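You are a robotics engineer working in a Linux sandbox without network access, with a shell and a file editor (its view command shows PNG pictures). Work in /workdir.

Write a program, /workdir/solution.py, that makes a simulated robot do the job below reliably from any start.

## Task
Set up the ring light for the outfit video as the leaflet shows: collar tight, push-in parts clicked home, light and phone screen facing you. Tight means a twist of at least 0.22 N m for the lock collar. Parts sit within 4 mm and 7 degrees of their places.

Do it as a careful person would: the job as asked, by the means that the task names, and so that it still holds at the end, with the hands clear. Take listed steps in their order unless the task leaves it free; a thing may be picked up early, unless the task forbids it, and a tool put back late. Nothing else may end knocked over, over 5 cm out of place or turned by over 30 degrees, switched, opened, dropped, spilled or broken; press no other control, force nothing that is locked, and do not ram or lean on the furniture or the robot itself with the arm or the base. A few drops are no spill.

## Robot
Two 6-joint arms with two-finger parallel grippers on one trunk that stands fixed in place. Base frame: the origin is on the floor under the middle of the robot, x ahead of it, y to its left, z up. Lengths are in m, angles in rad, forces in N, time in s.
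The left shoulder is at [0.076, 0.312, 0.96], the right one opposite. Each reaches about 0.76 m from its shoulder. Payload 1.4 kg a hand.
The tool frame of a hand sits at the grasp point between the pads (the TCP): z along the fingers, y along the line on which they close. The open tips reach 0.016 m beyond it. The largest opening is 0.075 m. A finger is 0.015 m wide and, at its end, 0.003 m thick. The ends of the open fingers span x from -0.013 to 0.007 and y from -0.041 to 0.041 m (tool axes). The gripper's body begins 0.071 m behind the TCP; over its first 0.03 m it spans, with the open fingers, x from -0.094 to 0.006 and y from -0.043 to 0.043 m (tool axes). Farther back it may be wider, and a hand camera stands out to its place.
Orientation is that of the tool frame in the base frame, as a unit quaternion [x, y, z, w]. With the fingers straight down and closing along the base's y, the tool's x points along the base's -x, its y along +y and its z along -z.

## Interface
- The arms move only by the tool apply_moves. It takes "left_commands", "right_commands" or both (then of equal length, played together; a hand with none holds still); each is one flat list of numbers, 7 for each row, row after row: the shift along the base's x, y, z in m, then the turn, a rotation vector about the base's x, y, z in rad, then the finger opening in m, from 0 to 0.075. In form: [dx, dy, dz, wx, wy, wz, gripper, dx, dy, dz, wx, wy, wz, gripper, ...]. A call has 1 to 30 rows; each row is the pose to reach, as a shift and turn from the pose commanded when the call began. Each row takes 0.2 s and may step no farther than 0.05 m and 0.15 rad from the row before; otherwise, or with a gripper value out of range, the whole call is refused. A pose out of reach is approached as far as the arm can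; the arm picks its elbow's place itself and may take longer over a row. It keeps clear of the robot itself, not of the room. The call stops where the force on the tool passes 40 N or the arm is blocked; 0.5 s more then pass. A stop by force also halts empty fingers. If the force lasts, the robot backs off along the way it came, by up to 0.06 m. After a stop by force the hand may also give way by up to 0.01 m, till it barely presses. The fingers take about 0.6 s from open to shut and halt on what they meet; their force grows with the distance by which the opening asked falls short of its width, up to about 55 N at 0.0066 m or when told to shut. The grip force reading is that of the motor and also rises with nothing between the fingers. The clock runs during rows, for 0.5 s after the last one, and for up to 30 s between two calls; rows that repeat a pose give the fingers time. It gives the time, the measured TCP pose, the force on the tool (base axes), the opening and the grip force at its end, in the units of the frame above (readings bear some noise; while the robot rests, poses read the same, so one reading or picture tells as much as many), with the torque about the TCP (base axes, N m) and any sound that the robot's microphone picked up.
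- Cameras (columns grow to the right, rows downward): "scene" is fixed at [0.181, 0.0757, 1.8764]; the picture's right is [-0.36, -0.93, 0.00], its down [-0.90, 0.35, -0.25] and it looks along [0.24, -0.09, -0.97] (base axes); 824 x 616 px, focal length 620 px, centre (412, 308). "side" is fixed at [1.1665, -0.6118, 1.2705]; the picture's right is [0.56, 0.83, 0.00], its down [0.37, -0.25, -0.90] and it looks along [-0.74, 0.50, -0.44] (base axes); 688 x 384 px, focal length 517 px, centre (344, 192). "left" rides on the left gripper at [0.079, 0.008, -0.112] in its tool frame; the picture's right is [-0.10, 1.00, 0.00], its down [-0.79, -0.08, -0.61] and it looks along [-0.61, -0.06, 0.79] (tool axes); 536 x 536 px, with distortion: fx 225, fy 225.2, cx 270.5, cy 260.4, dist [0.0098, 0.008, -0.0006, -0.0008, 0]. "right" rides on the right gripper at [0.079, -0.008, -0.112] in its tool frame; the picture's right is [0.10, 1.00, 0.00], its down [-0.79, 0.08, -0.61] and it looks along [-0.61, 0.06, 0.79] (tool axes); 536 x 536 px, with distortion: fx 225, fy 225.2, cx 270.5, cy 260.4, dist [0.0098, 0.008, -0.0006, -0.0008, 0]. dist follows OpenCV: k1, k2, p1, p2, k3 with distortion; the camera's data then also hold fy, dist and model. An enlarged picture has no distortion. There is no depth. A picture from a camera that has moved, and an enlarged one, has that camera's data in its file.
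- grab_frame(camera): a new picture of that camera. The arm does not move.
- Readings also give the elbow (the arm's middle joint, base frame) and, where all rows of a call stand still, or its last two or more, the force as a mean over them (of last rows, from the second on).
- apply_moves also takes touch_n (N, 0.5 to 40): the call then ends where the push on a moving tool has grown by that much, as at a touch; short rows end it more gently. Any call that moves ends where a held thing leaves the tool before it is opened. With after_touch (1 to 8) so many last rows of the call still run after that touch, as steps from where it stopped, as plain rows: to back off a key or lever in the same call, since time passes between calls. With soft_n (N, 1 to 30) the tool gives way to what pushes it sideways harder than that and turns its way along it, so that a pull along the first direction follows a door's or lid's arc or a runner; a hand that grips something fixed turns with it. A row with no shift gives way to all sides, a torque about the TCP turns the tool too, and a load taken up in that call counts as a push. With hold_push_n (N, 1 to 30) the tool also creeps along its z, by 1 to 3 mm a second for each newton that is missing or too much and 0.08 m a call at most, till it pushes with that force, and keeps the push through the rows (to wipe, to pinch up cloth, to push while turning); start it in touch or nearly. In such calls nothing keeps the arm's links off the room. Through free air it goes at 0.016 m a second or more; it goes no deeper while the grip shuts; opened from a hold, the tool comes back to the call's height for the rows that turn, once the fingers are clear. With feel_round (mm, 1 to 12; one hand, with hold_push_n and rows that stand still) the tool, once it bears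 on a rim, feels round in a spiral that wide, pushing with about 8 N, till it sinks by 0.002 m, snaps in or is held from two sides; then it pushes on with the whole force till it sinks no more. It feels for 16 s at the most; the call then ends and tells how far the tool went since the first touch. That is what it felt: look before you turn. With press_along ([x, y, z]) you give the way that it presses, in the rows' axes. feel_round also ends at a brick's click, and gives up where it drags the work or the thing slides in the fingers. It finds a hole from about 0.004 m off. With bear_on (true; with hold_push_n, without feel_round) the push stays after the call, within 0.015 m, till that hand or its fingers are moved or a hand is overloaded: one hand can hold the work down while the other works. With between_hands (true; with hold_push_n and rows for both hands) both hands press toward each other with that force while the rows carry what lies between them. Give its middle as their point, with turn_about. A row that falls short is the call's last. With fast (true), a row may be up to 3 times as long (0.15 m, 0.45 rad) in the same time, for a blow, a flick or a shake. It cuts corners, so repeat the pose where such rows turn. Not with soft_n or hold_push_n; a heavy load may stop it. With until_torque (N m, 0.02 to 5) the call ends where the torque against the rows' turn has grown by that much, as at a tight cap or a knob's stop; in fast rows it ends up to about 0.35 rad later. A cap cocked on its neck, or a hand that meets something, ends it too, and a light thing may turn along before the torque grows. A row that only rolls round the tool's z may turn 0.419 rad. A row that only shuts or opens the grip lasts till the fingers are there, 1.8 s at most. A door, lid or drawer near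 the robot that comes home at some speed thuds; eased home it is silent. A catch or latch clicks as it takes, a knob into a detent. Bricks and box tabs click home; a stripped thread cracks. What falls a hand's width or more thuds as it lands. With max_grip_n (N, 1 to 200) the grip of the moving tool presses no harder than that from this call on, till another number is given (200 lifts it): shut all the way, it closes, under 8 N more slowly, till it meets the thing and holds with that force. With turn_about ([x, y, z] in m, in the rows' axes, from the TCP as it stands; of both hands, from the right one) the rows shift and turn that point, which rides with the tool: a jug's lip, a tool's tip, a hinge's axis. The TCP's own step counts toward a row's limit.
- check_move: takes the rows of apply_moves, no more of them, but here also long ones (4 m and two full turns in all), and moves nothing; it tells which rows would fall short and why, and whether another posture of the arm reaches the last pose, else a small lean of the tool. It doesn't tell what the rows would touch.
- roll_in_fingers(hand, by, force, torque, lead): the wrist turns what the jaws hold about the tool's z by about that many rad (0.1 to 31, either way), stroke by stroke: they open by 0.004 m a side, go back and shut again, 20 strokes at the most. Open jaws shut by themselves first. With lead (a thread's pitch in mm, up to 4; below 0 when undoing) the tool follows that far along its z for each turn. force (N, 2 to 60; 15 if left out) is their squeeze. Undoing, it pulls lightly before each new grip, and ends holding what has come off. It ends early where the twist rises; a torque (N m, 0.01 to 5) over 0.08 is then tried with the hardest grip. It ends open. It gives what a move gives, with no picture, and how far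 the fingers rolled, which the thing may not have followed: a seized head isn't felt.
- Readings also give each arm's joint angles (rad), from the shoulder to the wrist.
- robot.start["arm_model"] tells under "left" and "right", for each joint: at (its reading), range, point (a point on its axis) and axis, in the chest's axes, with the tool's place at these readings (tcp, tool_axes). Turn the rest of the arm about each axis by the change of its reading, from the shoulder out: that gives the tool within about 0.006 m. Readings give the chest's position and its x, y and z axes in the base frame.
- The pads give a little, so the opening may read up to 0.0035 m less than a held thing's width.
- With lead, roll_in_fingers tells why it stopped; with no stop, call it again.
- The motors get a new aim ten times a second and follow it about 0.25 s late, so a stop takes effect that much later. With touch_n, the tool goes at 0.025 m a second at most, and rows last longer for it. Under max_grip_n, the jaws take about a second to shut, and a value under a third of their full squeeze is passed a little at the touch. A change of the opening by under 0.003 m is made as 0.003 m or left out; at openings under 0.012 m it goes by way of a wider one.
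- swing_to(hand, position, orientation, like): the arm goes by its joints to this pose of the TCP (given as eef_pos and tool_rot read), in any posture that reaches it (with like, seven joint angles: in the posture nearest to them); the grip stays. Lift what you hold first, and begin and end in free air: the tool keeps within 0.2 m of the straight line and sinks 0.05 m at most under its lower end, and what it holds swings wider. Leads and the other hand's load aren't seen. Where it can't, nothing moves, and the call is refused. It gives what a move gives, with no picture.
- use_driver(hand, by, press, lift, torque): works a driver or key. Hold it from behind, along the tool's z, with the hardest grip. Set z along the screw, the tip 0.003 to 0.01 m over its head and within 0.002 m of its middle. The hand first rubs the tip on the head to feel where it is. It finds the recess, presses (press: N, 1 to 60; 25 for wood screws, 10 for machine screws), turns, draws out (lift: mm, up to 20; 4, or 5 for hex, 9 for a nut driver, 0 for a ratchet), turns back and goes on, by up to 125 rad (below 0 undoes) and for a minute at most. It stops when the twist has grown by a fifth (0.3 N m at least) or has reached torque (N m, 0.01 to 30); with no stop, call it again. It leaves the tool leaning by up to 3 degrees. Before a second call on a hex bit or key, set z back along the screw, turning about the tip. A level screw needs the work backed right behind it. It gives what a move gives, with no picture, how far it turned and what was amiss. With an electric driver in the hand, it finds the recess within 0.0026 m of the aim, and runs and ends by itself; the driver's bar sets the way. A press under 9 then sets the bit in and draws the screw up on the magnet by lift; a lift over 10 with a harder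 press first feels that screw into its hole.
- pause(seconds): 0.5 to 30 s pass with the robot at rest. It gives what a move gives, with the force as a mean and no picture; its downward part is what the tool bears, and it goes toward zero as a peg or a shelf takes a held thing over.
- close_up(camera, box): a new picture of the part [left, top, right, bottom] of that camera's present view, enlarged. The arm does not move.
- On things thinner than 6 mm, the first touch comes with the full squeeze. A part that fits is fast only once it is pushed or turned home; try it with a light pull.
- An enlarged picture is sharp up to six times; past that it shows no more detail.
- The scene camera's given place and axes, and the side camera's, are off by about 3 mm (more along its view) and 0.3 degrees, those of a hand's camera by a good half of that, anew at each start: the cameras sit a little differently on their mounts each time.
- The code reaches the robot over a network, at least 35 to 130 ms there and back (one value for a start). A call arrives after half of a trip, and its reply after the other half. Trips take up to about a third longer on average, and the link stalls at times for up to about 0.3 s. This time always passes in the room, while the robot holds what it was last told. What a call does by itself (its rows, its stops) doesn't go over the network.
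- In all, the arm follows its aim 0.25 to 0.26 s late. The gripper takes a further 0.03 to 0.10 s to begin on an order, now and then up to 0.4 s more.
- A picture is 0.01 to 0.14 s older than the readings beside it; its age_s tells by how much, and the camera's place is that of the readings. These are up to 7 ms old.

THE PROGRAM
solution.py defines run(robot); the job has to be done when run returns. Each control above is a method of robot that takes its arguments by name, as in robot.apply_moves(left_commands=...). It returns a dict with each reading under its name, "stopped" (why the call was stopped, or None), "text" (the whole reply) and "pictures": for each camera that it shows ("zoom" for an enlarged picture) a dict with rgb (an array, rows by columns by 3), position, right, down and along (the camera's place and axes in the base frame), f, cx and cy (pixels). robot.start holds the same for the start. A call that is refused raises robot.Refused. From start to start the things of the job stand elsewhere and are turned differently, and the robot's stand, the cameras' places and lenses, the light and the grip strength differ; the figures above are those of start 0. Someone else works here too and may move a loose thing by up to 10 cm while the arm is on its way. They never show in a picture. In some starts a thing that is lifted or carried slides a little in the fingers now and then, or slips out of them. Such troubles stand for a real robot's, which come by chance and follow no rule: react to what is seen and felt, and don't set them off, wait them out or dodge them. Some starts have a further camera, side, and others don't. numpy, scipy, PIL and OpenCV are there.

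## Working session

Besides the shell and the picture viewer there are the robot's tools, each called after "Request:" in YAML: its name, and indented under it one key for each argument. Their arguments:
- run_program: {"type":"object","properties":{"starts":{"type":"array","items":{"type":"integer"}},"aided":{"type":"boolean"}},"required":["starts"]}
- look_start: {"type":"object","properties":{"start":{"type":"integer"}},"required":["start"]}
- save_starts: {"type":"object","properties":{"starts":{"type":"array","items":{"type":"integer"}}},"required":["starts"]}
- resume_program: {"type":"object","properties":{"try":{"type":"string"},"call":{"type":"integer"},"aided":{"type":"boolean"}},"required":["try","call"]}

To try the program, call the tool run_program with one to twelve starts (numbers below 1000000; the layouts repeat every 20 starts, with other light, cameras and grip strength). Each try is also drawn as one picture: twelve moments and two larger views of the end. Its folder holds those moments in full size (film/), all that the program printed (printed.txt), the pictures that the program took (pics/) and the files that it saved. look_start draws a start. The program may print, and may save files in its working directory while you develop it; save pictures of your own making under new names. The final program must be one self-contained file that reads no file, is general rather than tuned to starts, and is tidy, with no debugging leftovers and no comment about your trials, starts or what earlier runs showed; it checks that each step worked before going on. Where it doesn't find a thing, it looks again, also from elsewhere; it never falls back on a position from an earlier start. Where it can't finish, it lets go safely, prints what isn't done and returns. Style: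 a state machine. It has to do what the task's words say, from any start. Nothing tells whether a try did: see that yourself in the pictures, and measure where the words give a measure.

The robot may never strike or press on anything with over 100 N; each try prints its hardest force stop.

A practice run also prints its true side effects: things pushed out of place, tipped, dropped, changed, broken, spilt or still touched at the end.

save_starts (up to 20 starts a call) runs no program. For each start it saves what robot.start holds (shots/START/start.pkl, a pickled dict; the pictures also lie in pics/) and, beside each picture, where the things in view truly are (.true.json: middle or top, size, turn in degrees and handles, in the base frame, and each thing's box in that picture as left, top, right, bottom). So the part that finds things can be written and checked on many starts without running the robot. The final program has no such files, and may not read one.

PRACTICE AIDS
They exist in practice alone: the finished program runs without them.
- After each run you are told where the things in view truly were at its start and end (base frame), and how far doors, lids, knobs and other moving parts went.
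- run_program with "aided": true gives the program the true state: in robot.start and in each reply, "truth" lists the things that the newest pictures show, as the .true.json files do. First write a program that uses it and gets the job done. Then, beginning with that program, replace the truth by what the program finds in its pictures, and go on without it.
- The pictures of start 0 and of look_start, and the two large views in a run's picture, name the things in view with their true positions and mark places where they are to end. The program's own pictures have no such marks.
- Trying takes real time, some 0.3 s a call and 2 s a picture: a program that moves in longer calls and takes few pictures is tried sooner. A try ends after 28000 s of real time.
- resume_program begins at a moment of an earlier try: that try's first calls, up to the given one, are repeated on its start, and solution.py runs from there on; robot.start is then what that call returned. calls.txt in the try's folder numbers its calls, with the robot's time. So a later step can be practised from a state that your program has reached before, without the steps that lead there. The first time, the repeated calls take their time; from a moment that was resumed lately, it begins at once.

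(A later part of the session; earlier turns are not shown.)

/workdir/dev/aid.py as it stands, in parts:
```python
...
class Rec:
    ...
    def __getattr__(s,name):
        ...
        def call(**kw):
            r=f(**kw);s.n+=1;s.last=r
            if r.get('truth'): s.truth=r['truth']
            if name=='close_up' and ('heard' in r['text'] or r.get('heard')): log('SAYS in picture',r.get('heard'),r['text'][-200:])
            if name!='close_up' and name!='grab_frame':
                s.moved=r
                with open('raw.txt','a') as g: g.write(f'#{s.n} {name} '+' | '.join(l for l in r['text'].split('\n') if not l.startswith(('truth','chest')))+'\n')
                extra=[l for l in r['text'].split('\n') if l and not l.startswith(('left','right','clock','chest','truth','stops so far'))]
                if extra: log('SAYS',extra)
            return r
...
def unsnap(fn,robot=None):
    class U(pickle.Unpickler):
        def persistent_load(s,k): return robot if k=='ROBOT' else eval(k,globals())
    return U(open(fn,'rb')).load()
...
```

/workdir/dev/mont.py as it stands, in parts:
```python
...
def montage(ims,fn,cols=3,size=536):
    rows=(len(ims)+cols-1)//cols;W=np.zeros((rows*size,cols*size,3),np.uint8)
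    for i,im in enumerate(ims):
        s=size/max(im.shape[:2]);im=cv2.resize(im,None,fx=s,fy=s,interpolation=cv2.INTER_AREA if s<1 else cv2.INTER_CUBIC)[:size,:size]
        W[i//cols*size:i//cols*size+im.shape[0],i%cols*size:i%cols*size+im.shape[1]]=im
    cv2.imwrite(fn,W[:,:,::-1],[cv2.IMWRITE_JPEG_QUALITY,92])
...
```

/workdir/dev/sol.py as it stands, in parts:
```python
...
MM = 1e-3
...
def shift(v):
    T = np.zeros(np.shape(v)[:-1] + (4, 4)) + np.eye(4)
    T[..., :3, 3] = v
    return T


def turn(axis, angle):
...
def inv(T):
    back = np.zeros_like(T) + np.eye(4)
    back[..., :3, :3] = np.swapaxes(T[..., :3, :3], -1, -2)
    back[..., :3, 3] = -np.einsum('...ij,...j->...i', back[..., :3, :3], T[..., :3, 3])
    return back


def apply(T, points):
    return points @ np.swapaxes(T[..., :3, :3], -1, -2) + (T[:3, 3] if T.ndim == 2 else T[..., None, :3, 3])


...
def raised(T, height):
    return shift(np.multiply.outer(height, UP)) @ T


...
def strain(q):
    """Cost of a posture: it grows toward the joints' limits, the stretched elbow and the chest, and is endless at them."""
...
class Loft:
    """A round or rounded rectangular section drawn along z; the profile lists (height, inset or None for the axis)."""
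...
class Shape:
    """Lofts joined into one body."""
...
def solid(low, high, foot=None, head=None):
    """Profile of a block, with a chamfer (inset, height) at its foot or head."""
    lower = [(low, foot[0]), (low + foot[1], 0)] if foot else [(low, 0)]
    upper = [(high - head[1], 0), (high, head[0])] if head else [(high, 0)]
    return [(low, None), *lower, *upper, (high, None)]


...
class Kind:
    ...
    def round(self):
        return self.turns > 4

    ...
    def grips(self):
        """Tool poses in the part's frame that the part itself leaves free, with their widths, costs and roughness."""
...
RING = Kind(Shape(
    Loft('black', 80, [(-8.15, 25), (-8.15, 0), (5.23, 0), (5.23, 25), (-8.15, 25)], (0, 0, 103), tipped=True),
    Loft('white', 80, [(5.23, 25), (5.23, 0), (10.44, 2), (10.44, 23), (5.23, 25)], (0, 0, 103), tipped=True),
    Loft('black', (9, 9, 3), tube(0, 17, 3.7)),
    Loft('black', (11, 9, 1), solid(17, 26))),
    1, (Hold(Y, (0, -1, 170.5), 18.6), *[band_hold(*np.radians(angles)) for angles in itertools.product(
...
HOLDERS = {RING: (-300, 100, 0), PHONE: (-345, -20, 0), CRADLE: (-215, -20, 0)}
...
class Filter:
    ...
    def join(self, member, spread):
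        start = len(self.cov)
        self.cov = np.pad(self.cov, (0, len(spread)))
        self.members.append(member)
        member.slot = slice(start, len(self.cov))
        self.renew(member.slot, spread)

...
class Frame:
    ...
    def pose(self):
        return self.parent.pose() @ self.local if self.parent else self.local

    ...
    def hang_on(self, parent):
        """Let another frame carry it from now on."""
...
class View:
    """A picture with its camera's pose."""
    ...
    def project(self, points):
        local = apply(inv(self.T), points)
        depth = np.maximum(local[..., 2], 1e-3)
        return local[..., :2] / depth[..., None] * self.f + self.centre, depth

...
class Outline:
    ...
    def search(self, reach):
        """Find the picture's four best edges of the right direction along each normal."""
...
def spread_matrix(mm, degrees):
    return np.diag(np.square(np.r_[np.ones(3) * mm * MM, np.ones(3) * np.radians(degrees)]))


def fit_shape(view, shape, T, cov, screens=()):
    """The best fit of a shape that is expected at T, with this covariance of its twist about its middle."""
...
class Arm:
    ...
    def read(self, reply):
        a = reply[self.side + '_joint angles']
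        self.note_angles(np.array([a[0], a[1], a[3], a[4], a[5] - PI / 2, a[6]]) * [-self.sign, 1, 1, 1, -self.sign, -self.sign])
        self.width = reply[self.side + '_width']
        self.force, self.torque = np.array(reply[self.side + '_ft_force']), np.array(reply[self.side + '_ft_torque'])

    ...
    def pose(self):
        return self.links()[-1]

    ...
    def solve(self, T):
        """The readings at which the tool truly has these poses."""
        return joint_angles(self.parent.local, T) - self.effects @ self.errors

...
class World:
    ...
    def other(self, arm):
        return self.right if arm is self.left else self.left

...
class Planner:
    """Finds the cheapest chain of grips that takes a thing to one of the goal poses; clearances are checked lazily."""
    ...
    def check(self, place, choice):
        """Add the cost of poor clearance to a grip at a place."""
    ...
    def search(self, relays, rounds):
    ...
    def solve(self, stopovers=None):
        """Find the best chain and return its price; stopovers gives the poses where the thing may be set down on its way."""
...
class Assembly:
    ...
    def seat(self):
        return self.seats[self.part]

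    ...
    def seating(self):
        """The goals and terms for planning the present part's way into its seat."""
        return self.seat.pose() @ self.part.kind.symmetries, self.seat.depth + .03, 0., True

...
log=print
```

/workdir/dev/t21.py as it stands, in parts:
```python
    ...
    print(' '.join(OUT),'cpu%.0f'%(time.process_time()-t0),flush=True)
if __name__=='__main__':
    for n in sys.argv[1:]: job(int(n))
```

View /workdir/v/a.jpg

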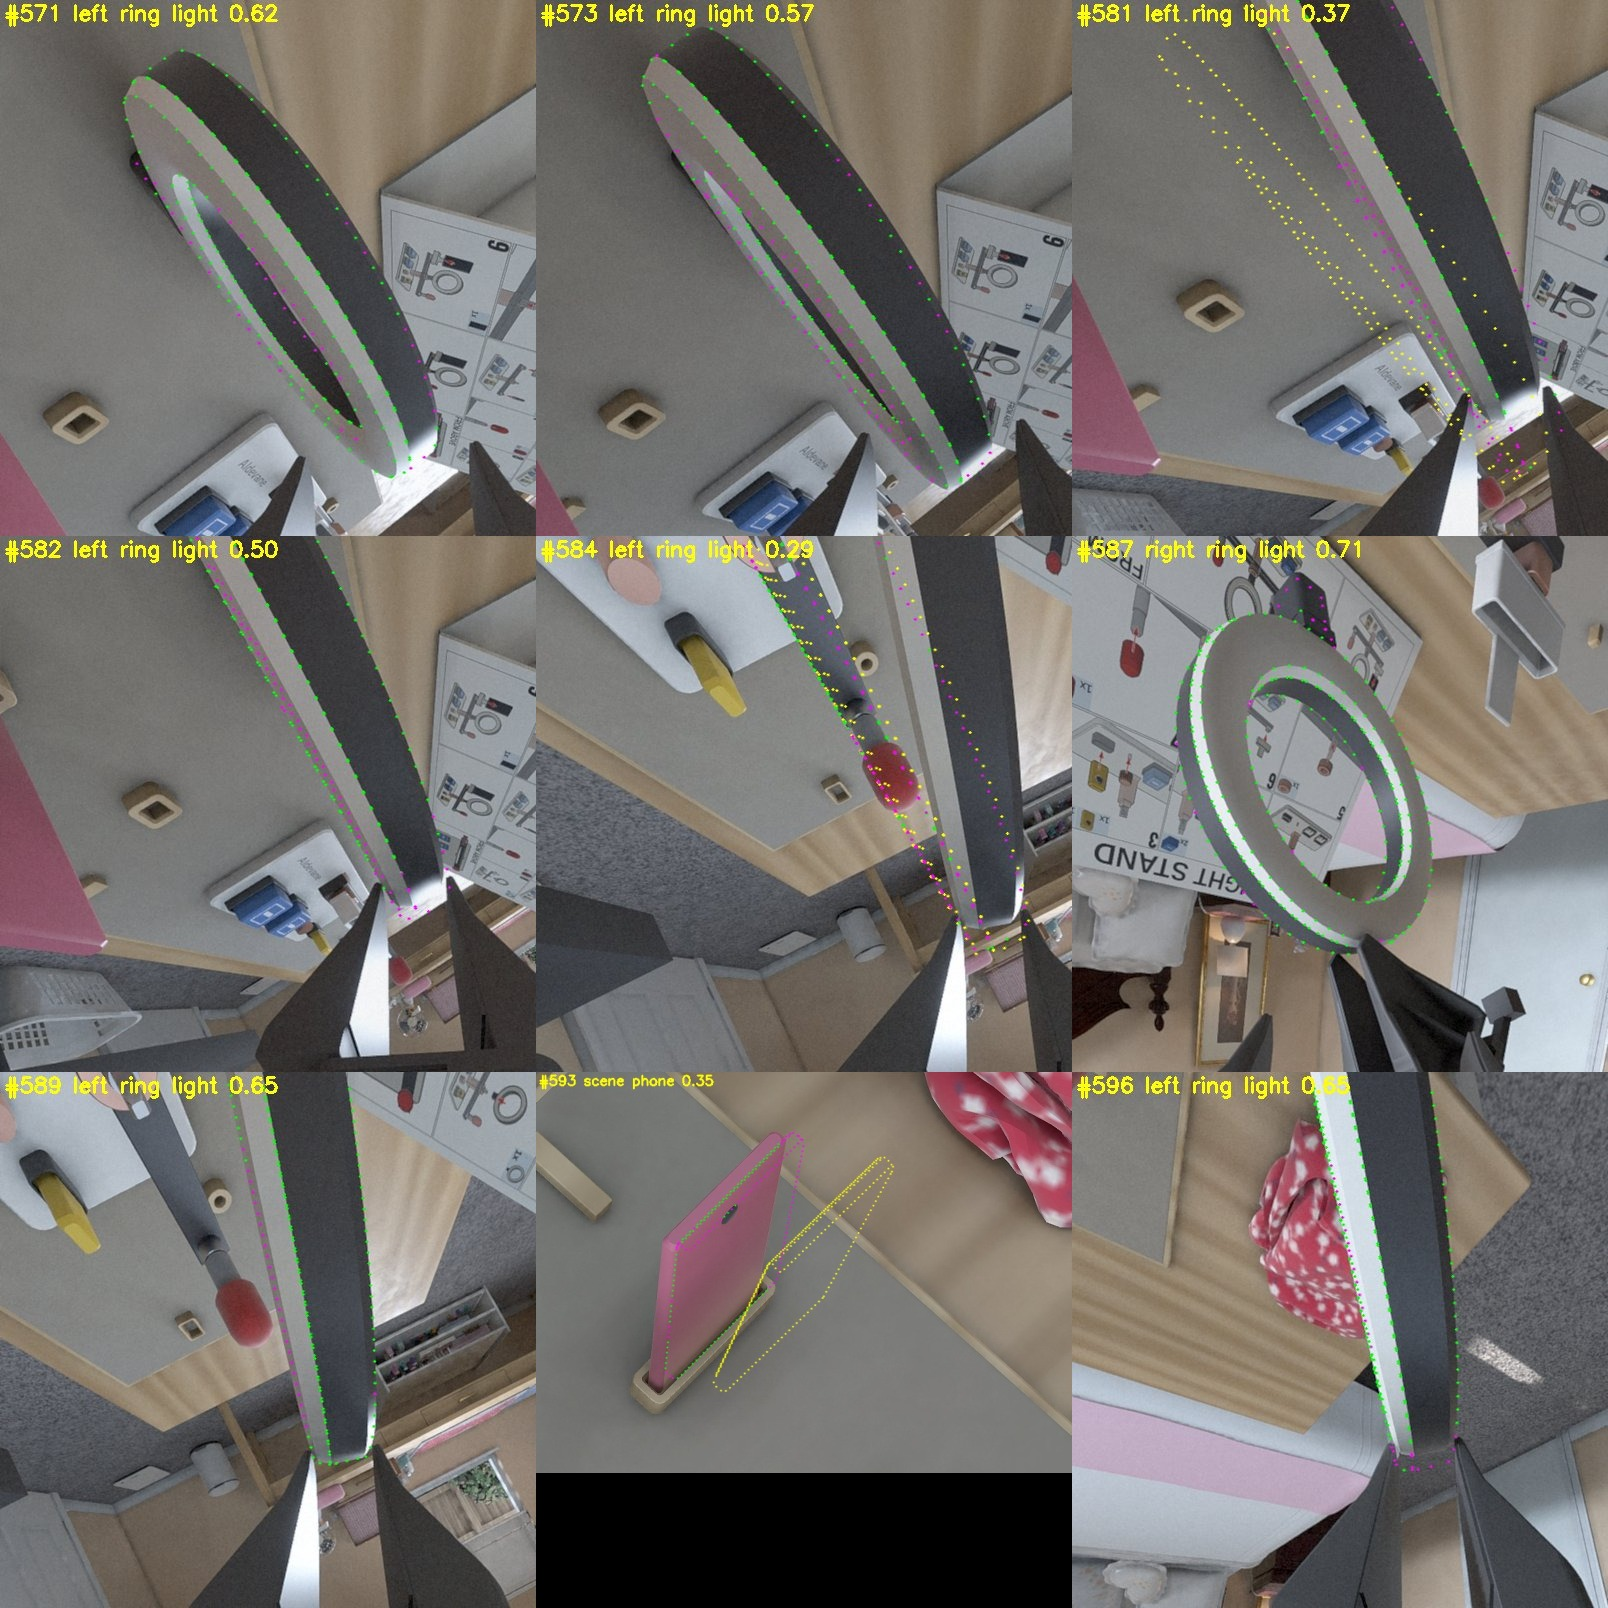

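```bash
cd /workdir; sed -n 200,367p src/b_shapes.py; cat > /tmp/s3.py <<'E'
import glob,re
for d in sorted(glob.glob('/workdir/runs/04[67]_*')):
    L=open(d+'/log.txt').read().split('\n');out=[]
    on=False
    for l in L:
        if re.search(r'STATE (fetch|press) ring',l): on=True;out.append('|')
        if 'STATE tick_off ring' in l: on=False
        if on:
            m=re.search(r'PLAN ring light (\S+) w (\S*)',l)
            if m: out.append(m.group(1)+' w'+m.group(2)[:6])
            m=re.search(r'move \w+ \d+ (line take|travel line_up|line let_go|push insert|push press).* ([\d.]+)deg .* w([\d.]+)',l)
            if m and m.group(1)!='line let_go': out.append(m.group(1)[:1]+m.group(3)+('(%s)'%m.group(2) if 'take' in m.group(1) else ''))
    print(d[-3:],' '.join(out)[:210])
E
python /tmp/s3.py
```

```text
def hand_hulls(opening, camera=True):
    """The gripper in the tool frame."""
    key = round(opening / MM), camera
    if key not in _hands:
        fingers = [(piece + [0, key[0] * MM / 2, 0]) * [1, side, 1] for piece in FINGER for side in (-1, 1)]
        _hands[key] = Hulls(*fingers, *PALM, *([CAMERA_STALK, CAMERA_CASE] if camera else []))
    return _hands[key]


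# ---------------------------------------------------------------------------------------------------------------------
# The parts. Each has its origin under its middle and its front toward -y, as it stands in the finished stand.

OPEN = .075
X, Y, Z = (1, 0, 0), (0, 1, 0), (0, 0, 1)
FINGERTIP = np.array([-.001, 0, .015])


@dataclass
class Hold:
    """Grips on one spot of a part, at any pitch, that close along a direction (None: along any radius).

    Rough ones will do to move the part about, but not to seat it.
    """
    closing: tuple
    spot: tuple
    width: float
    cost: float = 0.
    pad: float = -1.
    rough: bool = False


@dataclass(eq=False)
class Kind:
    shape: Shape
    turns: int = 1
    holds: tuple = ()
    rests: tuple = ((0, 0, 1),)
    mass: float = .03
    squeeze: float = 200.
    squash: float = 0.
    loose: bool = True
    thin: bool = False
    buttons: tuple = ()

    @cached_property
    def symmetries(self):
        return turn(2, np.arange(self.turns) * 2 * PI / self.turns)

    @property
    def round(self):
        return self.turns > 4

    def lying(self, T):
        """Its way of resting that is nearest to T."""
        return max(self.rests, key=lambda up: T[2, :3] @ up)

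    @cached_property
    def grips(self):
        """Tool poses in the part's frame that the part itself leaves free, with their widths, costs and roughness."""
        found, buttons = [], np.reshape(self.buttons, (-1, 3)) * MM
        pitches = np.radians(np.arange(0, 360, 5 if self.loose and not self.round else 10))
        for hold in self.holds:
            width = hold.width * MM
            hand = hand_hulls(min(width + .014, OPEN))
            needed = min(.004, (OPEN - width) / 2 - .001)
            ways = [hold.closing, np.negative(hold.closing)] if hold.closing else turn(2, np.arange(24) * PI / 12)[:, :3, 0]
            for (n, way), pitch, (depth, cost) in itertools.product(enumerate(ways), pitches, GRIP_DEPTHS):
                T = shift(np.array(hold.spot) * MM) @ inv(upright(way)) @ turn(0, PI / 2)
                T = T @ turn(1, pitch + self.round * (n % 3) * PI / 54) @ shift([-hold.pad * MM, 0, -depth])
                if hand.gap(T, self.shape.cloud, .005) > needed and hand_hulls(width).gap(T, buttons, .02) > .012:
                    found.append((T, width, hold.cost + cost, hold.rough))
        return tuple(map(np.array, zip(*found)))


def band_hold(bearing, slant):
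    """A grip on the ring's band, so far round from its top, that is slanted from its rims toward its faces."""
    outward = np.array([np.sin(bearing), 0, np.cos(bearing)])
    closing = outward * np.cos(slant) + [0, np.sin(slant), 0]
    return Hold(tuple(closing), 68 * outward + [0, -1, 103], 25 * np.cos(slant) + 18 * np.sin(slant), 1 + 2 * abs(bearing), -4.)


GRIP_DEPTHS = ((.001, 0.), (.006, .15), (.0105, .6))
SIDES = ((1, 0, 0), (-1, 0, 0), (0, 1, 0), (0, -1, 0))
FLAT = ((0, 0, 1), (0, 0, -1))
POST = (0, 45, 0)
BAYS = ((-92, -36, 0), (-24, -36, 0))
PIN = (42, -36, 0)
DOCK = (98, -36, 0)
SOCKET = 135.6

BASE = Kind(Shape(
    Loft('white', (130, 75, 12), solid(0, 15, head=(2.5, 3))),
    *[Loft('black', (23.6, 28.6, 3), tube(15, 25, 2.9, 1.8), bay) for bay in BAYS],
    *[Loft('yellow', (2, 8, .2), solid(15, 15.3), np.add(bay, (x, 0, 0))) for bay in BAYS for x in (-8, 8)],
    Loft('grey', 2.8, solid(15, 27), PIN),
    Loft('black', (19.6, 10.6, 5), tube(15, 30.6, 2.9, 1.8), DOCK),
    Loft('copper', (13, 13, 2), [(15, None), (15, -4.3), (25, 0), (73.2, 0), (73.2, None)], POST),
    Loft('copper', (9.25, 9.25, .5), solid(73.2, 85, head=(1.8, 3)), POST),
    Loft('grey', 7.5, solid(85, 109), POST),
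    Loft('grey', (4.6, 4.6, .5), solid(109, 129, head=(1.5, 3)), POST)),
    holds=(Hold(X, (0, 45, 55), 29), Hold(Y, (0, 45, 55), 29)), mass=0.)
BATTERY = Kind(Shape(
    Loft('blue', (20, 25, 2), solid(0, 25.3, (1.5, 2), (1.5, 2.3))),
    Loft('white', (12, 17, .2), tube(25.3, 25.4, 1.27)),
    Loft('white', (7.3, 2.85, .2), solid(25.3, 25.4))),
    2, (Hold(X, (0, 0, 20), 40), Hold(Y, (0, 0, 20), 50), Hold(X, (0, 0, 12), 40, .5), Hold(Y, (0, 0, 12), 50, .5)),
    FLAT + SIDES)
REMOTE = Kind(Shape(
    Loft('yellow', (16, 7, 3.3), solid(0, 52, (1.7, 1.9), (2.1, 4.1))),
    Loft('black', 8, solid(7, 7.5), (0, 0, 34), tipped=True)),
    1, (Hold(X, (0, 0, 38), 32), Hold(X, (0, 0, 26), 32, .3), Hold(X, (0, 0, 12), 32, 1), Hold(Z, (0, 0, 26), 52, 1),
        Hold(Y, (0, 0, 6.5), 14, 2, rough=True)), FLAT + SIDES, buttons=((0, -7, 34),))
KNOB = Kind(Shape(
    Loft('copper', 13, [(12, None), (12, 10), (0, 10), (0, 0), (14.9, 0), (19, .94), (19, None)])),
    24, (Hold(None, (0, 0, 10), 26), Hold(None, (0, 0, 15), 26, .8), Hold(Z, (0, 0, 9.5), 19, 1)), FLAT + SIDES[:1])
COLLAR = Kind(Shape(
    Loft('copper', 19, [(0, 10.7), (0, 1), (1, 0), (15, 0), (16, 1), (16, 10.7), (0, 10.7)], crease=40)),
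    24, (Hold(None, (0, 0, 9), 38), Hold(None, (0, 0, 13), 38, .8), Hold(Z, (0, 0, 8), 16, 1)), FLAT + SIDES[:1])
MICROPHONE = Kind(Shape(
    Loft('grey', 4, solid(0, 14.2, (1.4, 2))),
    Loft('grey', 11, solid(14.2, 46, (2, 2))),
    Loft('grey', 10, solid(46, 78, head=(3.1, 4.9)))),
    24, (Hold(None, (0, 0, 36), 22), Hold(None, (0, 0, 60), 20, .3)), SIDES[:1])
WINDSHIELD = Kind(Shape(
    Loft('red', 18, [(32, None), (32, 7), (3, 7), (0, 5.1), (0, 2.1), (3, 0), (30.3, 0), (38.2, 2), (44, 9.4), (44, None)])),
    24, (Hold(None, (0, 0, 22), 36),), FLAT[:1] + SIDES[:1], .005, 30., .006)
CROSSBAR = Kind(Shape(
    Loft('black', (16, 16, 6), tube(0, 11.4, 6)),
    *[Loft('black', (67.5, 13.46, 1), solid(0, 11.4), (x, 0, 0)) for x in (-83.5, 83.5)],
    Loft('copper', (11.27, 11.27, 4.5), tube(11.4, 26, 4.7, 1.8), (-SOCKET, 0, 0)),
    Loft('grey', 10.27, tube(11.4, 26, 6, 1.8), (SOCKET, 0, 0))),
    1, (Hold(Y, (0, 0, 6), 32), Hold(Y, (0, 0, 9), 32, 1.5), *[Hold(Y, (x, 0, 8.5), 27, 3) for x in (-30, 30)],
        Hold(X, (-SOCKET, 0, 22), 22.5, 5, rough=True), Hold(X, (SOCKET, 0, 22), 20.5, 6, rough=True)), FLAT + SIDES[2:], .1)
CRADLE = Kind(Shape(
    Loft('white', (6, 6, .5), solid(0, 15.3, (1.2, 2))),
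    Loft('white', (39.8, 8.6, 1), solid(15.3, 17.6)),
    Loft('white', (39.9, 8.7, 4), tube(17.6, 40.4, 3.6, 1.9)),
    Loft('white', (13.84, 1.67, 1), solid(40.4, 78), (0, 7.47, 0))),
    1, (Hold(Y, (0, 0, 30), 17.4), Hold(X, (0, 7.47, 58), 27.7, 1)), SIDES[2:], loose=False)
RING = Kind(Shape(
    Loft('black', 80, [(-8.15, 25), (-8.15, 0), (5.23, 0), (5.23, 25), (-8.15, 25)], (0, 0, 103), tipped=True),
    Loft('white', 80, [(5.23, 25), (5.23, 0), (10.44, 2), (10.44, 23), (5.23, 25)], (0, 0, 103), tipped=True),
    Loft('black', (9, 9, 3), tube(0, 17, 3.7)),
    Loft('black', (11, 9, 1), solid(17, 26))),
    1, (Hold(Y, (0, -1, 170.5), 18.6), *[band_hold(*np.radians(angles)) for angles in itertools.product(
        (0, -25, 25, -55, 55, -90, 90), (0, 30, 42, 54))]), SIDES[2:], .1, loose=False)
PHONE = Kind(Shape(
    Loft('pink', (35, 4, 2.5), solid(0, 142, (1.5, 2), (1.5, 3))),
    Loft('black', (33.1, 67.1, .3), solid(4, 4.2), (0, 0, 71.1), tipped=True)),
    1, (Hold(Y, (0, 0, 122), 8), Hold(X, (0, 0, 115), 70, 7), Hold(X, (0, 0, 71), 70, 7)), SIDES[2:], .15, loose=False,
    thin=True)

TABLE_HEIGHT = .72
BOARD_HEIGHT = .009
RESTS = ((-360, -120, 0), (-180, -120, 0))
REST_SIZE = (6, 25, 6)
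BOARD = Kind(Shape(
    Loft('wood', (440, 165, .5), tube(-9, 1, 5)),
    Loft('wood', (42, 11, 4), tube(0, 12, 4), (-345, -20, 0)),
    Loft('wood', (11.5, 11.5, 4), tube(0, 12, 4), (-215, -20, 0)),
    *[Loft('wood', (*REST_SIZE[:2], .5), solid(0, REST_SIZE[2]), rest) for rest in RESTS],
    Loft('wood', 12, tube(0, 13, 6.5), (220, 76, 0)),
    Loft('wood', (21.5, 12, 4), tube(0, 12, 4), (370, -22, 0))), loose=False)
HOLDERS = {RING: (-300, 100, 0), PHONE: (-345, -20, 0), CRADLE: (-215, -20, 0)}
LEAFLET = Kind(Shape(
    Loft('white', (210, 148.5, .2), solid(-2, 0), (0, 74.2, 130), tipped=2 / 3),
    Loft('white', (210, 95, .2), solid(0, 3), (0, 95, 0))), loose=False)
t80 | 1/3:l51>51 w0.0306 l32.6(1.0) t32.6 p32.5 p32.6 | 3/5:r21>21 w0.0292 p31.4 p31.4 p31.4
t82 | 1/2:l45>45 w0.0292 l32.0(0.9) t32.0 p32.0 p32.0 | 3/6:r35>35 w0.0292 p32.0 p32.0 p32.0
t83 | 1/2:l45>45 w0.0292 l31.9(0.4) t31.9 p31.9 p31.9 | 3/5:r21>21 w0.0292 p31.4 p31.4 p31.4
t86 | 1/3:r59>59 w0.0306 l32.9(2.1) t32.9 p32.8 p32.8 | 3/5:r20>20 w0.0292 p31.4 p31.4 p31.4
t87 | 1/2:l40>41 w0.0292 l31.9(0.9) t31.9 p31.9 p31.9 | 3/7:r37>37 w0.0292 p31.9 p31.9
t88 | 1/2:l37>37 w0.0292 l32.1(1.2) t32.1 p32.1 p32.1 p32.1 | 3/6:l36>36 w0.0292 p32.1 p32.1 p32.1
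t89 | 1/2:l47>46 w0.0292 l32.0(1.4) t32.0 p31.8 p31.8 | 2/5:r19>19 w0.0292 p31.5 p31.5
t90 | 1/2:l45>45 w0.0292 l32.1(1.7) t32.1 p32.1 p32.1 | 3/6:r36>36 w0.0292 p32.0 p32.0 p32.0
t91 | 1/2:l41>40 w0.0292 l31.3(1.0) t31.3 p31.1 t31.1 p31.0 t31.0 p30.8 p31.0 | none w none w | none w none w | none w none w | none w none w
t93 | 1/2:l37>37 w0.0292 l32.2(0.3) t32.2 p32.2 p32.2
t96 | 1/2:l36>37 w0.0292 l31.9(0.2) t31.9 p31.9 p31.9 p31.9 | 3/5:r20>20 w0.0292 p31.4 p31.4 p31.4
t97 | 1/3:l55>55 w0.0306 l32.8(1.0) t32.8 p32.8 p32.8 | 3/6:r36>36 w0.0292 p32.0 p32.0 p32.0
100 | 1/3:l50>51 w0.0306 l32.9(0.2) t32.9 p32.9 t32.9 p32.9 p32.9 | 3/6:r36>36 w0.0292 p32.0 p32.0 p32.0
101 | 1/3:l52>52 w0.0292 l32.1(0.9) t32.1 p32.1 p32.0 | 2/5:r19>19 w0.0292 p31.9 p31.9 p31.9
104 | 1/2:l39>40 w0.0292 l32.0(0.8) t32.0 p32.0 p32.0
105 | 2/3:l64>65 w0.0306 l32.5(1.7) t32.5 p32.5 p32.2 | 1/2:r36>36 w0.0292 l32.2(0.1) t32.2 p32.2 p32.2 p32.2 | 3/6:r36>36 w0.0292 p31.8 p31.8 p32.2
108 | 1/3:l51>51 w0.0306 l32.8(0.9) t32.8 p32.8
109 | 1/2:l46>46 w0.0292 l31.9(1.0) t31.9 p31.9 p31.9 | 2/5:r19>19 w0.0292 p31.6 p31.6
111 | 1/2:l40>40 w0.0292 l32.1(1.3) t32.1 p32.1 p32.1 | 3/6:r33>33 w0.0292 p31.8 p31.5 p31.5
112 | 1/3:l55>54 w0.0306 l32.9(1.0) t32.9 p32.9 p32.9 | 3/5:r19>19 w0.0292 p32.2 p31.8
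114 | 1/2:l40>40 w0.0292 l32.2(1.4) t32.0 p32.0 p32.0 | 3/6:r24>24 w0.0306 p32.7 p32.7 p32.7
115 | 2/3:l51>52 w0.0292 l25.8(6.6) t22.6 none w none w none w none w none w none w none w none w none w none w none w none w none w none w none w none w none w
118 | 1/3:l54>54 w0.0306 l32.9(0.8) t32.9 p32.9 p32.9 | 2/5:r19>19 w0.0292 p31.8 p31.8 p31.8
119 | 2/3:l53>54 w0.0306 l32.6(0.8) t32.6 p32.6 p32.6 | 2/5:r19>19 w0.0292 p32.0 p32.0 p32.0
```

```bash
cd /workdir/dev; cat > /tmp/t.py <<'E'
from aid import *
import glob
for run,n in (('047_start105',784),('047_start115',595)):
    A,_=unsnap(glob.glob(f'/workdir/runs/{run}/snap/r{n:04d}_carry*')[0]);w=A.world;t=A.part;g=t.parent;o=w.other(g)
    print(run,t.name,g.side,'grip in part frame\n',inv(t.local))
    S=A.seat.pose();H=w.board.pose()@shift(np.array(HOLDERS[t.kind])*MM)
    for nm,T in (('seat',S),('seat+',raised(S,A.seat.depth+.03)),('holder',H),('holder+',raised(H,.045))):
        q=g.solve(T@inv(t.local));print(nm,q,strain(q))
    for yaw in range(0,360,30):
        q=g.solve(H@turn(2,np.radians(yaw))@inv(t.local));print('%d:%.1f'%(yaw,strain(q)),end=' ')
    print()
    t.hang_on(None);g.held=None
    P=Planner(w,t,*A.seating())
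    for a,arm in enumerate(P.arms):
        K=len(P.grips);c=P.costs[1,a*K:(a+1)*K]
        for k in np.flatnonzero(np.isfinite(c)): P.check(1,a*K+k)
        c=P.costs[1,a*K:(a+1)*K];print(arm.side,K,np.isfinite(c).sum(),[(round(float(c[k]),1),(P.grips[k][:3,3]*1e3).round().tolist(),P.grips[k][:3,2].round(1).tolist(),round(P.widths[k]*1e3)) for k in np.argsort(c)[:4]])
E
./py /tmp/t.py; sed -n 90,130p aid.py; cat x9.py; cat stop.txt
```

```text
047_start105 phone left grip in part frame
 [[-0.   -1.   -0.03  0.  ]
 [-0.74 -0.01  0.67  0.02]
 [-0.67  0.02 -0.74  0.11]
 [ 0.    0.    0.    1.  ]]
seat [-0.65  1.66 -0.75  1.56 -0.38 -0.51] inf
seat+ [-0.65  1.57 -0.75  1.65 -0.38 -0.51] inf
holder [-0.26  0.49  1.93 -0.05 -0.19 -0.21] 0.004687570484632145
holder+ [-0.26  0.4   1.85  0.11 -0.19 -0.21] 0.004689082812444891
0:0.0 30:0.1 60:0.3 90:inf 120:inf 150:inf 180:inf 210:inf 240:inf 270:0.3 300:0.1 330:0.0 
left 527 38 [(2.2, [-1.0, 0.0, 121.0], [0.9, 0.0, -0.3], 8), (2.3, [-6.0, -0.0, 123.0], [0.9, 0.0, -0.3], 8), (2.5, [-1.0, 0.0, 121.0], [1.0, 0.0, -0.2], 8), (2.5, [-10.0, -0.0, 125.0], [0.9, 0.0, -0.3], 8)]
right 527 32 [(5.7, [0.0, -6.0, 115.0], [-0.0, 1.0, -0.2], 70), (5.8, [-0.0, -6.0, 70.0], [0.0, 1.0, 0.0], 70), (5.8, [-0.0, -6.0, 114.0], [0.0, 1.0, 0.0], 70), (5.9, [0.0, -11.0, 116.0], [-0.0, 1.0, -0.2], 70)]
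047_start115 ring light left grip in part frame
 [[-0.57 -0.1   0.81 -0.  ]
 [ 0.05  0.99  0.16 -0.  ]
 [-0.82  0.13 -0.56  0.19]
 [ 0.    0.    0.    1.  ]]
seat [-0.67  0.76  0.83  0.7   0.55  0.59] 0.5355691529052861
seat+ [-0.67  1.46 -0.76  1.6   0.55  0.59] inf
holder [0.11 0.74 1.22 1.06 0.97 1.57] 0.5069717079073714
holder+ [0.11 0.73 1.06 1.23 0.97 1.57] 0.5069236879386397
0:0.5 30:0.1 60:0.0 90:0.0 120:0.2 150:inf 180:inf 210:inf 240:inf 270:inf 300:inf 330:inf 
left 1539 206 [(1.6, [-4.0, -1.0, 171.0], [0.3, 0.8, -0.5], 31), (1.6, [-6.0, -5.0, 173.0], [0.3, 0.8, -0.5], 31), (1.7, [-4.0, -0.0, 170.0], [0.5, 0.8, -0.4], 31), (1.8, [-6.0, -4.0, 173.0], [0.5, 0.8, -0.4], 31)]
right 1539 504 [(1.0, [4.0, -2.0, 172.0], [0.0, 0.6, -0.8], 29), (1.0, [4.0, -2.0, 172.0], [0.2, 0.6, -0.8], 29), (1.0, [4.0, -1.0, 171.0], [-0.2, 0.6, -0.8], 29), (1.0, [4.0, -5.0, 176.0], [0.0, 0.6, -0.8], 29)]
_solve=Planner.solve
def _p(self,*a,**k):
    t=time.process_time();r=_solve(self,*a,**k)
    log('PLAN',self.thing.name,chain_text(self),'w',self.widths[self.chain[0][1]%len(self.grips)] if self.chain else '','cpu%.1f'%(time.process_time()-t));return r
Planner.solve=_p
KINDS={'base':BASE,'battery':BATTERY,'remote':REMOTE,'knob':KNOB,'collar':COLLAR,'microphone':MICROPHONE,'windshield':WINDSHIELD,'cradle':CRADLE,'ring':RING,'phone':PHONE,'crossbar':CROSSBAR}
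def seed(robot):
    """world with things found from the truth's rough places"""
    w=World(Rec(robot));tr=list(robot.start['truth'])
    for a in w.arms: a.follow(a.paced(np.linspace(a.q,a.home,12),.036))
    w.robot.grab_frame(camera='scene');tr=w.robot.truth;T={}
    ph=[o for o in tr if o['name']=='phone'][0]
    w.board.put(shift([*ph['centre'][:2],.729])@turn(2,np.radians(ph['yaw']))@shift([.345,.02,0]),[2,2,.5],[.05,.05,.5])
    B=w.board.pose();w.fixtures.append(Hulls(apply(B,np.array([(x,y,z) for x in(-.22,.2) for y,z in((.215,0),(.32,.26),(.34,.26),(.34,0))]))).cloud)
    for o in tr:
        if o['name']=='floral shorts': w.fixtures.append(Hulls(np.array([[*c[:2],z] for c in o['corners']+o['own_corners'] for z in(.72,o['top_z'])])).cloud)
        n=[k for k,v in TRUE.items() if v==o['name'] and k!='board']
        if not n: continue
        n=n[0];k=KINDS[n];name='second battery' if n in T else n;t=T[name]=w.add(name,k);c=np.array(o['centre'])
        t.put(shift(c)@turn(2,np.radians(o['yaw']))@shift(-k.shape.middle),2,2 if o['tilt']<2 else 8)
        if o['tilt']>8:
            v=w.picture(w.scene,c+box(*[(-1,1)]*3)*k.shape.radius*1e3);t.put(recognise(w,v,k,c,.006,[(1,0,0)] if o['tilt']>60 and k.round else None)[0].T,3,6)
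    for t in T.values(): w.look(w.scene,t)
    return w,T
def run(robot):
    if RESUME:
        A,name=unsnap(RESUME[0],Rec(robot,RESUME[1]));A.world.robot.moved=robot.start
        L=dict(globals(),A=A,name=name,w=A.world);exec(open('/workdir/dev/over.py').read(),L);name=L['name']
    else:
        A=Assembly(Rec(robot));name='survey'
    STOP=open('/workdir/dev/stop.txt').read().split()
    state=getattr(A,name);w=A.world;n=0;t0=time.time()
    A.__dict__.setdefault('slides',0);n0=w.robot.n
    while state and len(A.done)<int(STOP[0]) and w.robot.n-n0<int(STOP[2]) and time.time()-t0<3600:
        if state.__name__ not in('choose','tick_off'): snap((A,state.__name__),'r%04d_%s'%(w.robot.n,state.__name__));log('STATE',state.__name__,A.part.name if A.part else '','t',w.robot.moved.get('clock'),'wall %.0f'%(time.time()-t0))
        try: state=state()
        except Exception as e:
            if not isinstance(e,Setback): log(traceback.format_exc());print(traceback.format_exc()[-600:]);return
            log('SETBACK',e,'in',[f.name for f in traceback.extract_tb(e.__traceback__)][1:]);print('SETBACK #%d'%w.robot.n,e);n+=1;A.setbacks+=1;state=A.recover
            if n>int(STOP[1]): return
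    snap((A,'choose'),'r%04d_end'%w.robot.n);log('END wall %.0f'%(time.time()-t0))
1 2 18
```

```bash
cd /workdir/dev; cat > /tmp/t.py <<'E'
from aid import *
import glob,re
from mont import montage
def load(d,n,name):
    calls=[int(l.split()[0]) for l in open(d+'/calls.txt') if 'close_up' in l];files=sorted(glob.glob(d+'/pics/*zoom.png'),key=lambda f:int(f.split('/')[-1].split('_')[0]))
    w,t,cam,f,c=unsnap(f'{d}/snap/s{n:04d}_{name}.pkl')
    return w,t,View(dict(rgb=cv2.imread(dict(zip(calls,files))[n])[:,:,::-1],f=f,cx=c[0],cy=c[1]),cam)
if __name__=='__main__':
  C=[]
  for d in sorted(glob.glob('/workdir/runs/047_*')):
    L=open(d+'/log.txt').read();m=re.search(r'#(\d+) STATE insert ring',L)
    for fn in sorted(glob.glob(d+'/snap/s*')):
        n,name=fn.split('/')[-1][1:-4].split('_',1);n=int(n)
        if n<int(m.group(1)) or name not in('phone','ring_light'): continue
        w,t,v=load(d,n,name);P=apply(w.board.pose(),np.array(HOLDERS[RING])*MM+[0,0,.008]);u,z=v.project(P);s=v.f*MM/z
        if (u>20).all() and (u<v.size-20).all() and s>.75: 
            r=int(28*s);im=cv2.getRectSubPix(np.ascontiguousarray(v.rgb),(2*r,2*r),tuple(u));im=cv2.resize(im,(300,300),interpolation=cv2.INTER_CUBIC);cv2.circle(im,(150,150),2,(255,0,0),-1);cv2.putText(im,f'{d[-3:]} {n} {s:.1f}',(3,15),0,.5,(255,255,0));C.append((s,im))
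  C.sort(key=lambda c:-c[0]);print(len(C));montage([c[1] for c in C[:12]],'/workdir/v/a.jpg',4,300)
E
cp /tmp/t.py ld.py; ./py ld.py
```

```text
76
```

View /workdir/v/a.jpg

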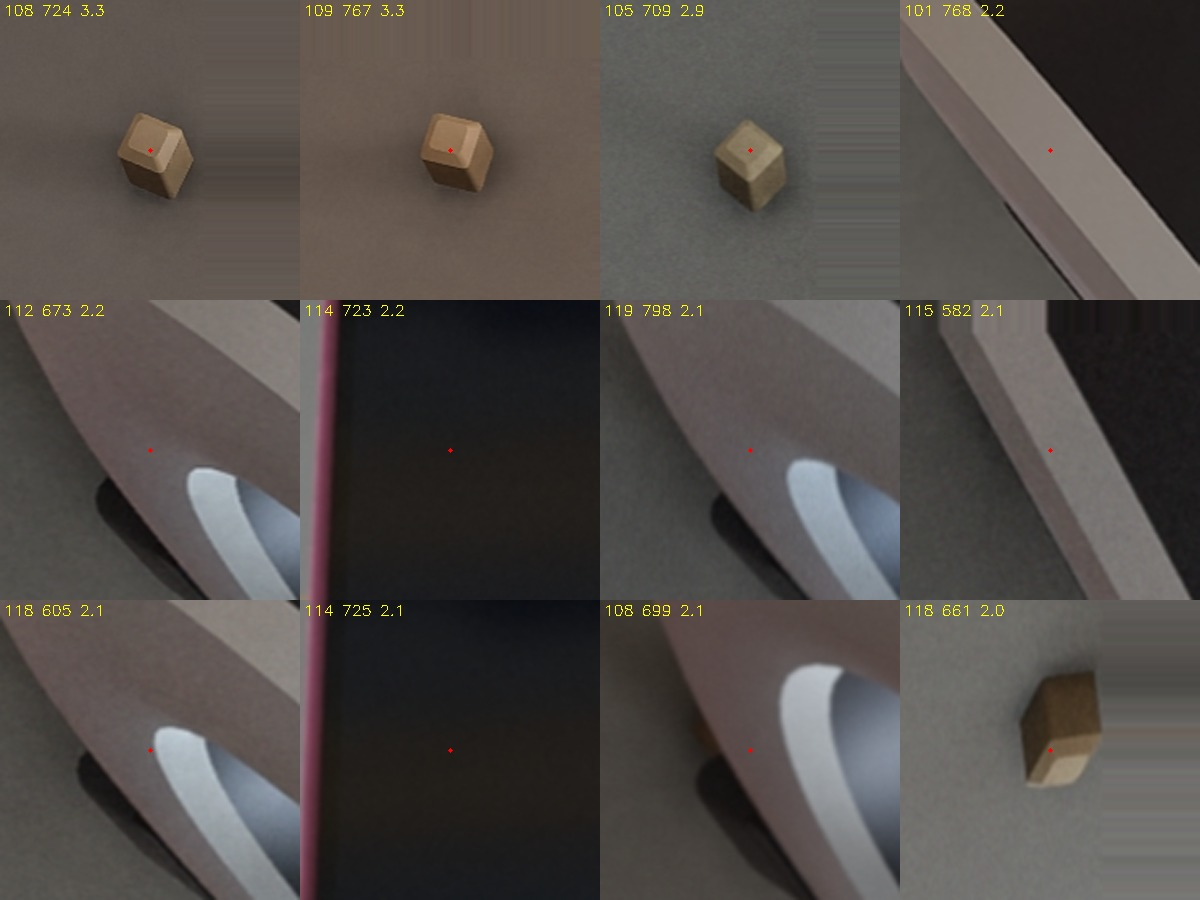

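```bash
cd /workdir/dev; cat > /tmp/t.py <<'E'
from ld import *
for run,n,name in (('108',724,'phone'),('109',767,'phone'),('105',709,'ring_light'),('118',661,'phone')):
    d='/workdir/runs/047_start'+run
    name=[f for f in glob.glob(f'{d}/snap/s{n:04d}_*') if 'phone' in f or 'ring' in f][0].split('/')[-1][6:-4]
    w,t,v=load(d,n,name);out=[]
    for hw in (4.3,4.6,4.9):
      for h in (10,11,12,13,14,15,16):
        S=Shape(Loft('wood',(hw,hw,.5),solid(0,h,head=(1.5,3))));T=w.board.pose()@shift(np.array(HOLDERS[RING])*MM)
        f=fit_shape(v,S,T,spread_matrix(2,.3));out.append((round(f.merit,3) if f else 0,hw,h))
    print(run,sorted(out)[::-1][:5])
E
./py /tmp/t.py
```

```text
108 [(np.float64(0.665), 4.9, 14), (np.float64(0.652), 4.9, 15), (np.float64(0.65), 4.6, 15), (np.float64(0.641), 4.6, 16), (np.float64(0.623), 4.9, 13)]
109 [(np.float64(0.66), 4.6, 15), (np.float64(0.644), 4.6, 16), (np.float64(0.64), 4.9, 14), (np.float64(0.63), 4.9, 15), (np.float64(0.624), 4.6, 14)]
105 [(np.float64(0.649), 4.6, 15), (np.float64(0.635), 4.6, 14), (np.float64(0.608), 4.6, 16), (np.float64(0.587), 4.9, 14), (np.float64(0.575), 4.9, 13)]
118 [(np.float64(0.69), 4.6, 14), (np.float64(0.662), 4.6, 15), (np.float64(0.659), 4.3, 15), (np.float64(0.647), 4.3, 14), (np.float64(0.638), 4.9, 14)]
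```

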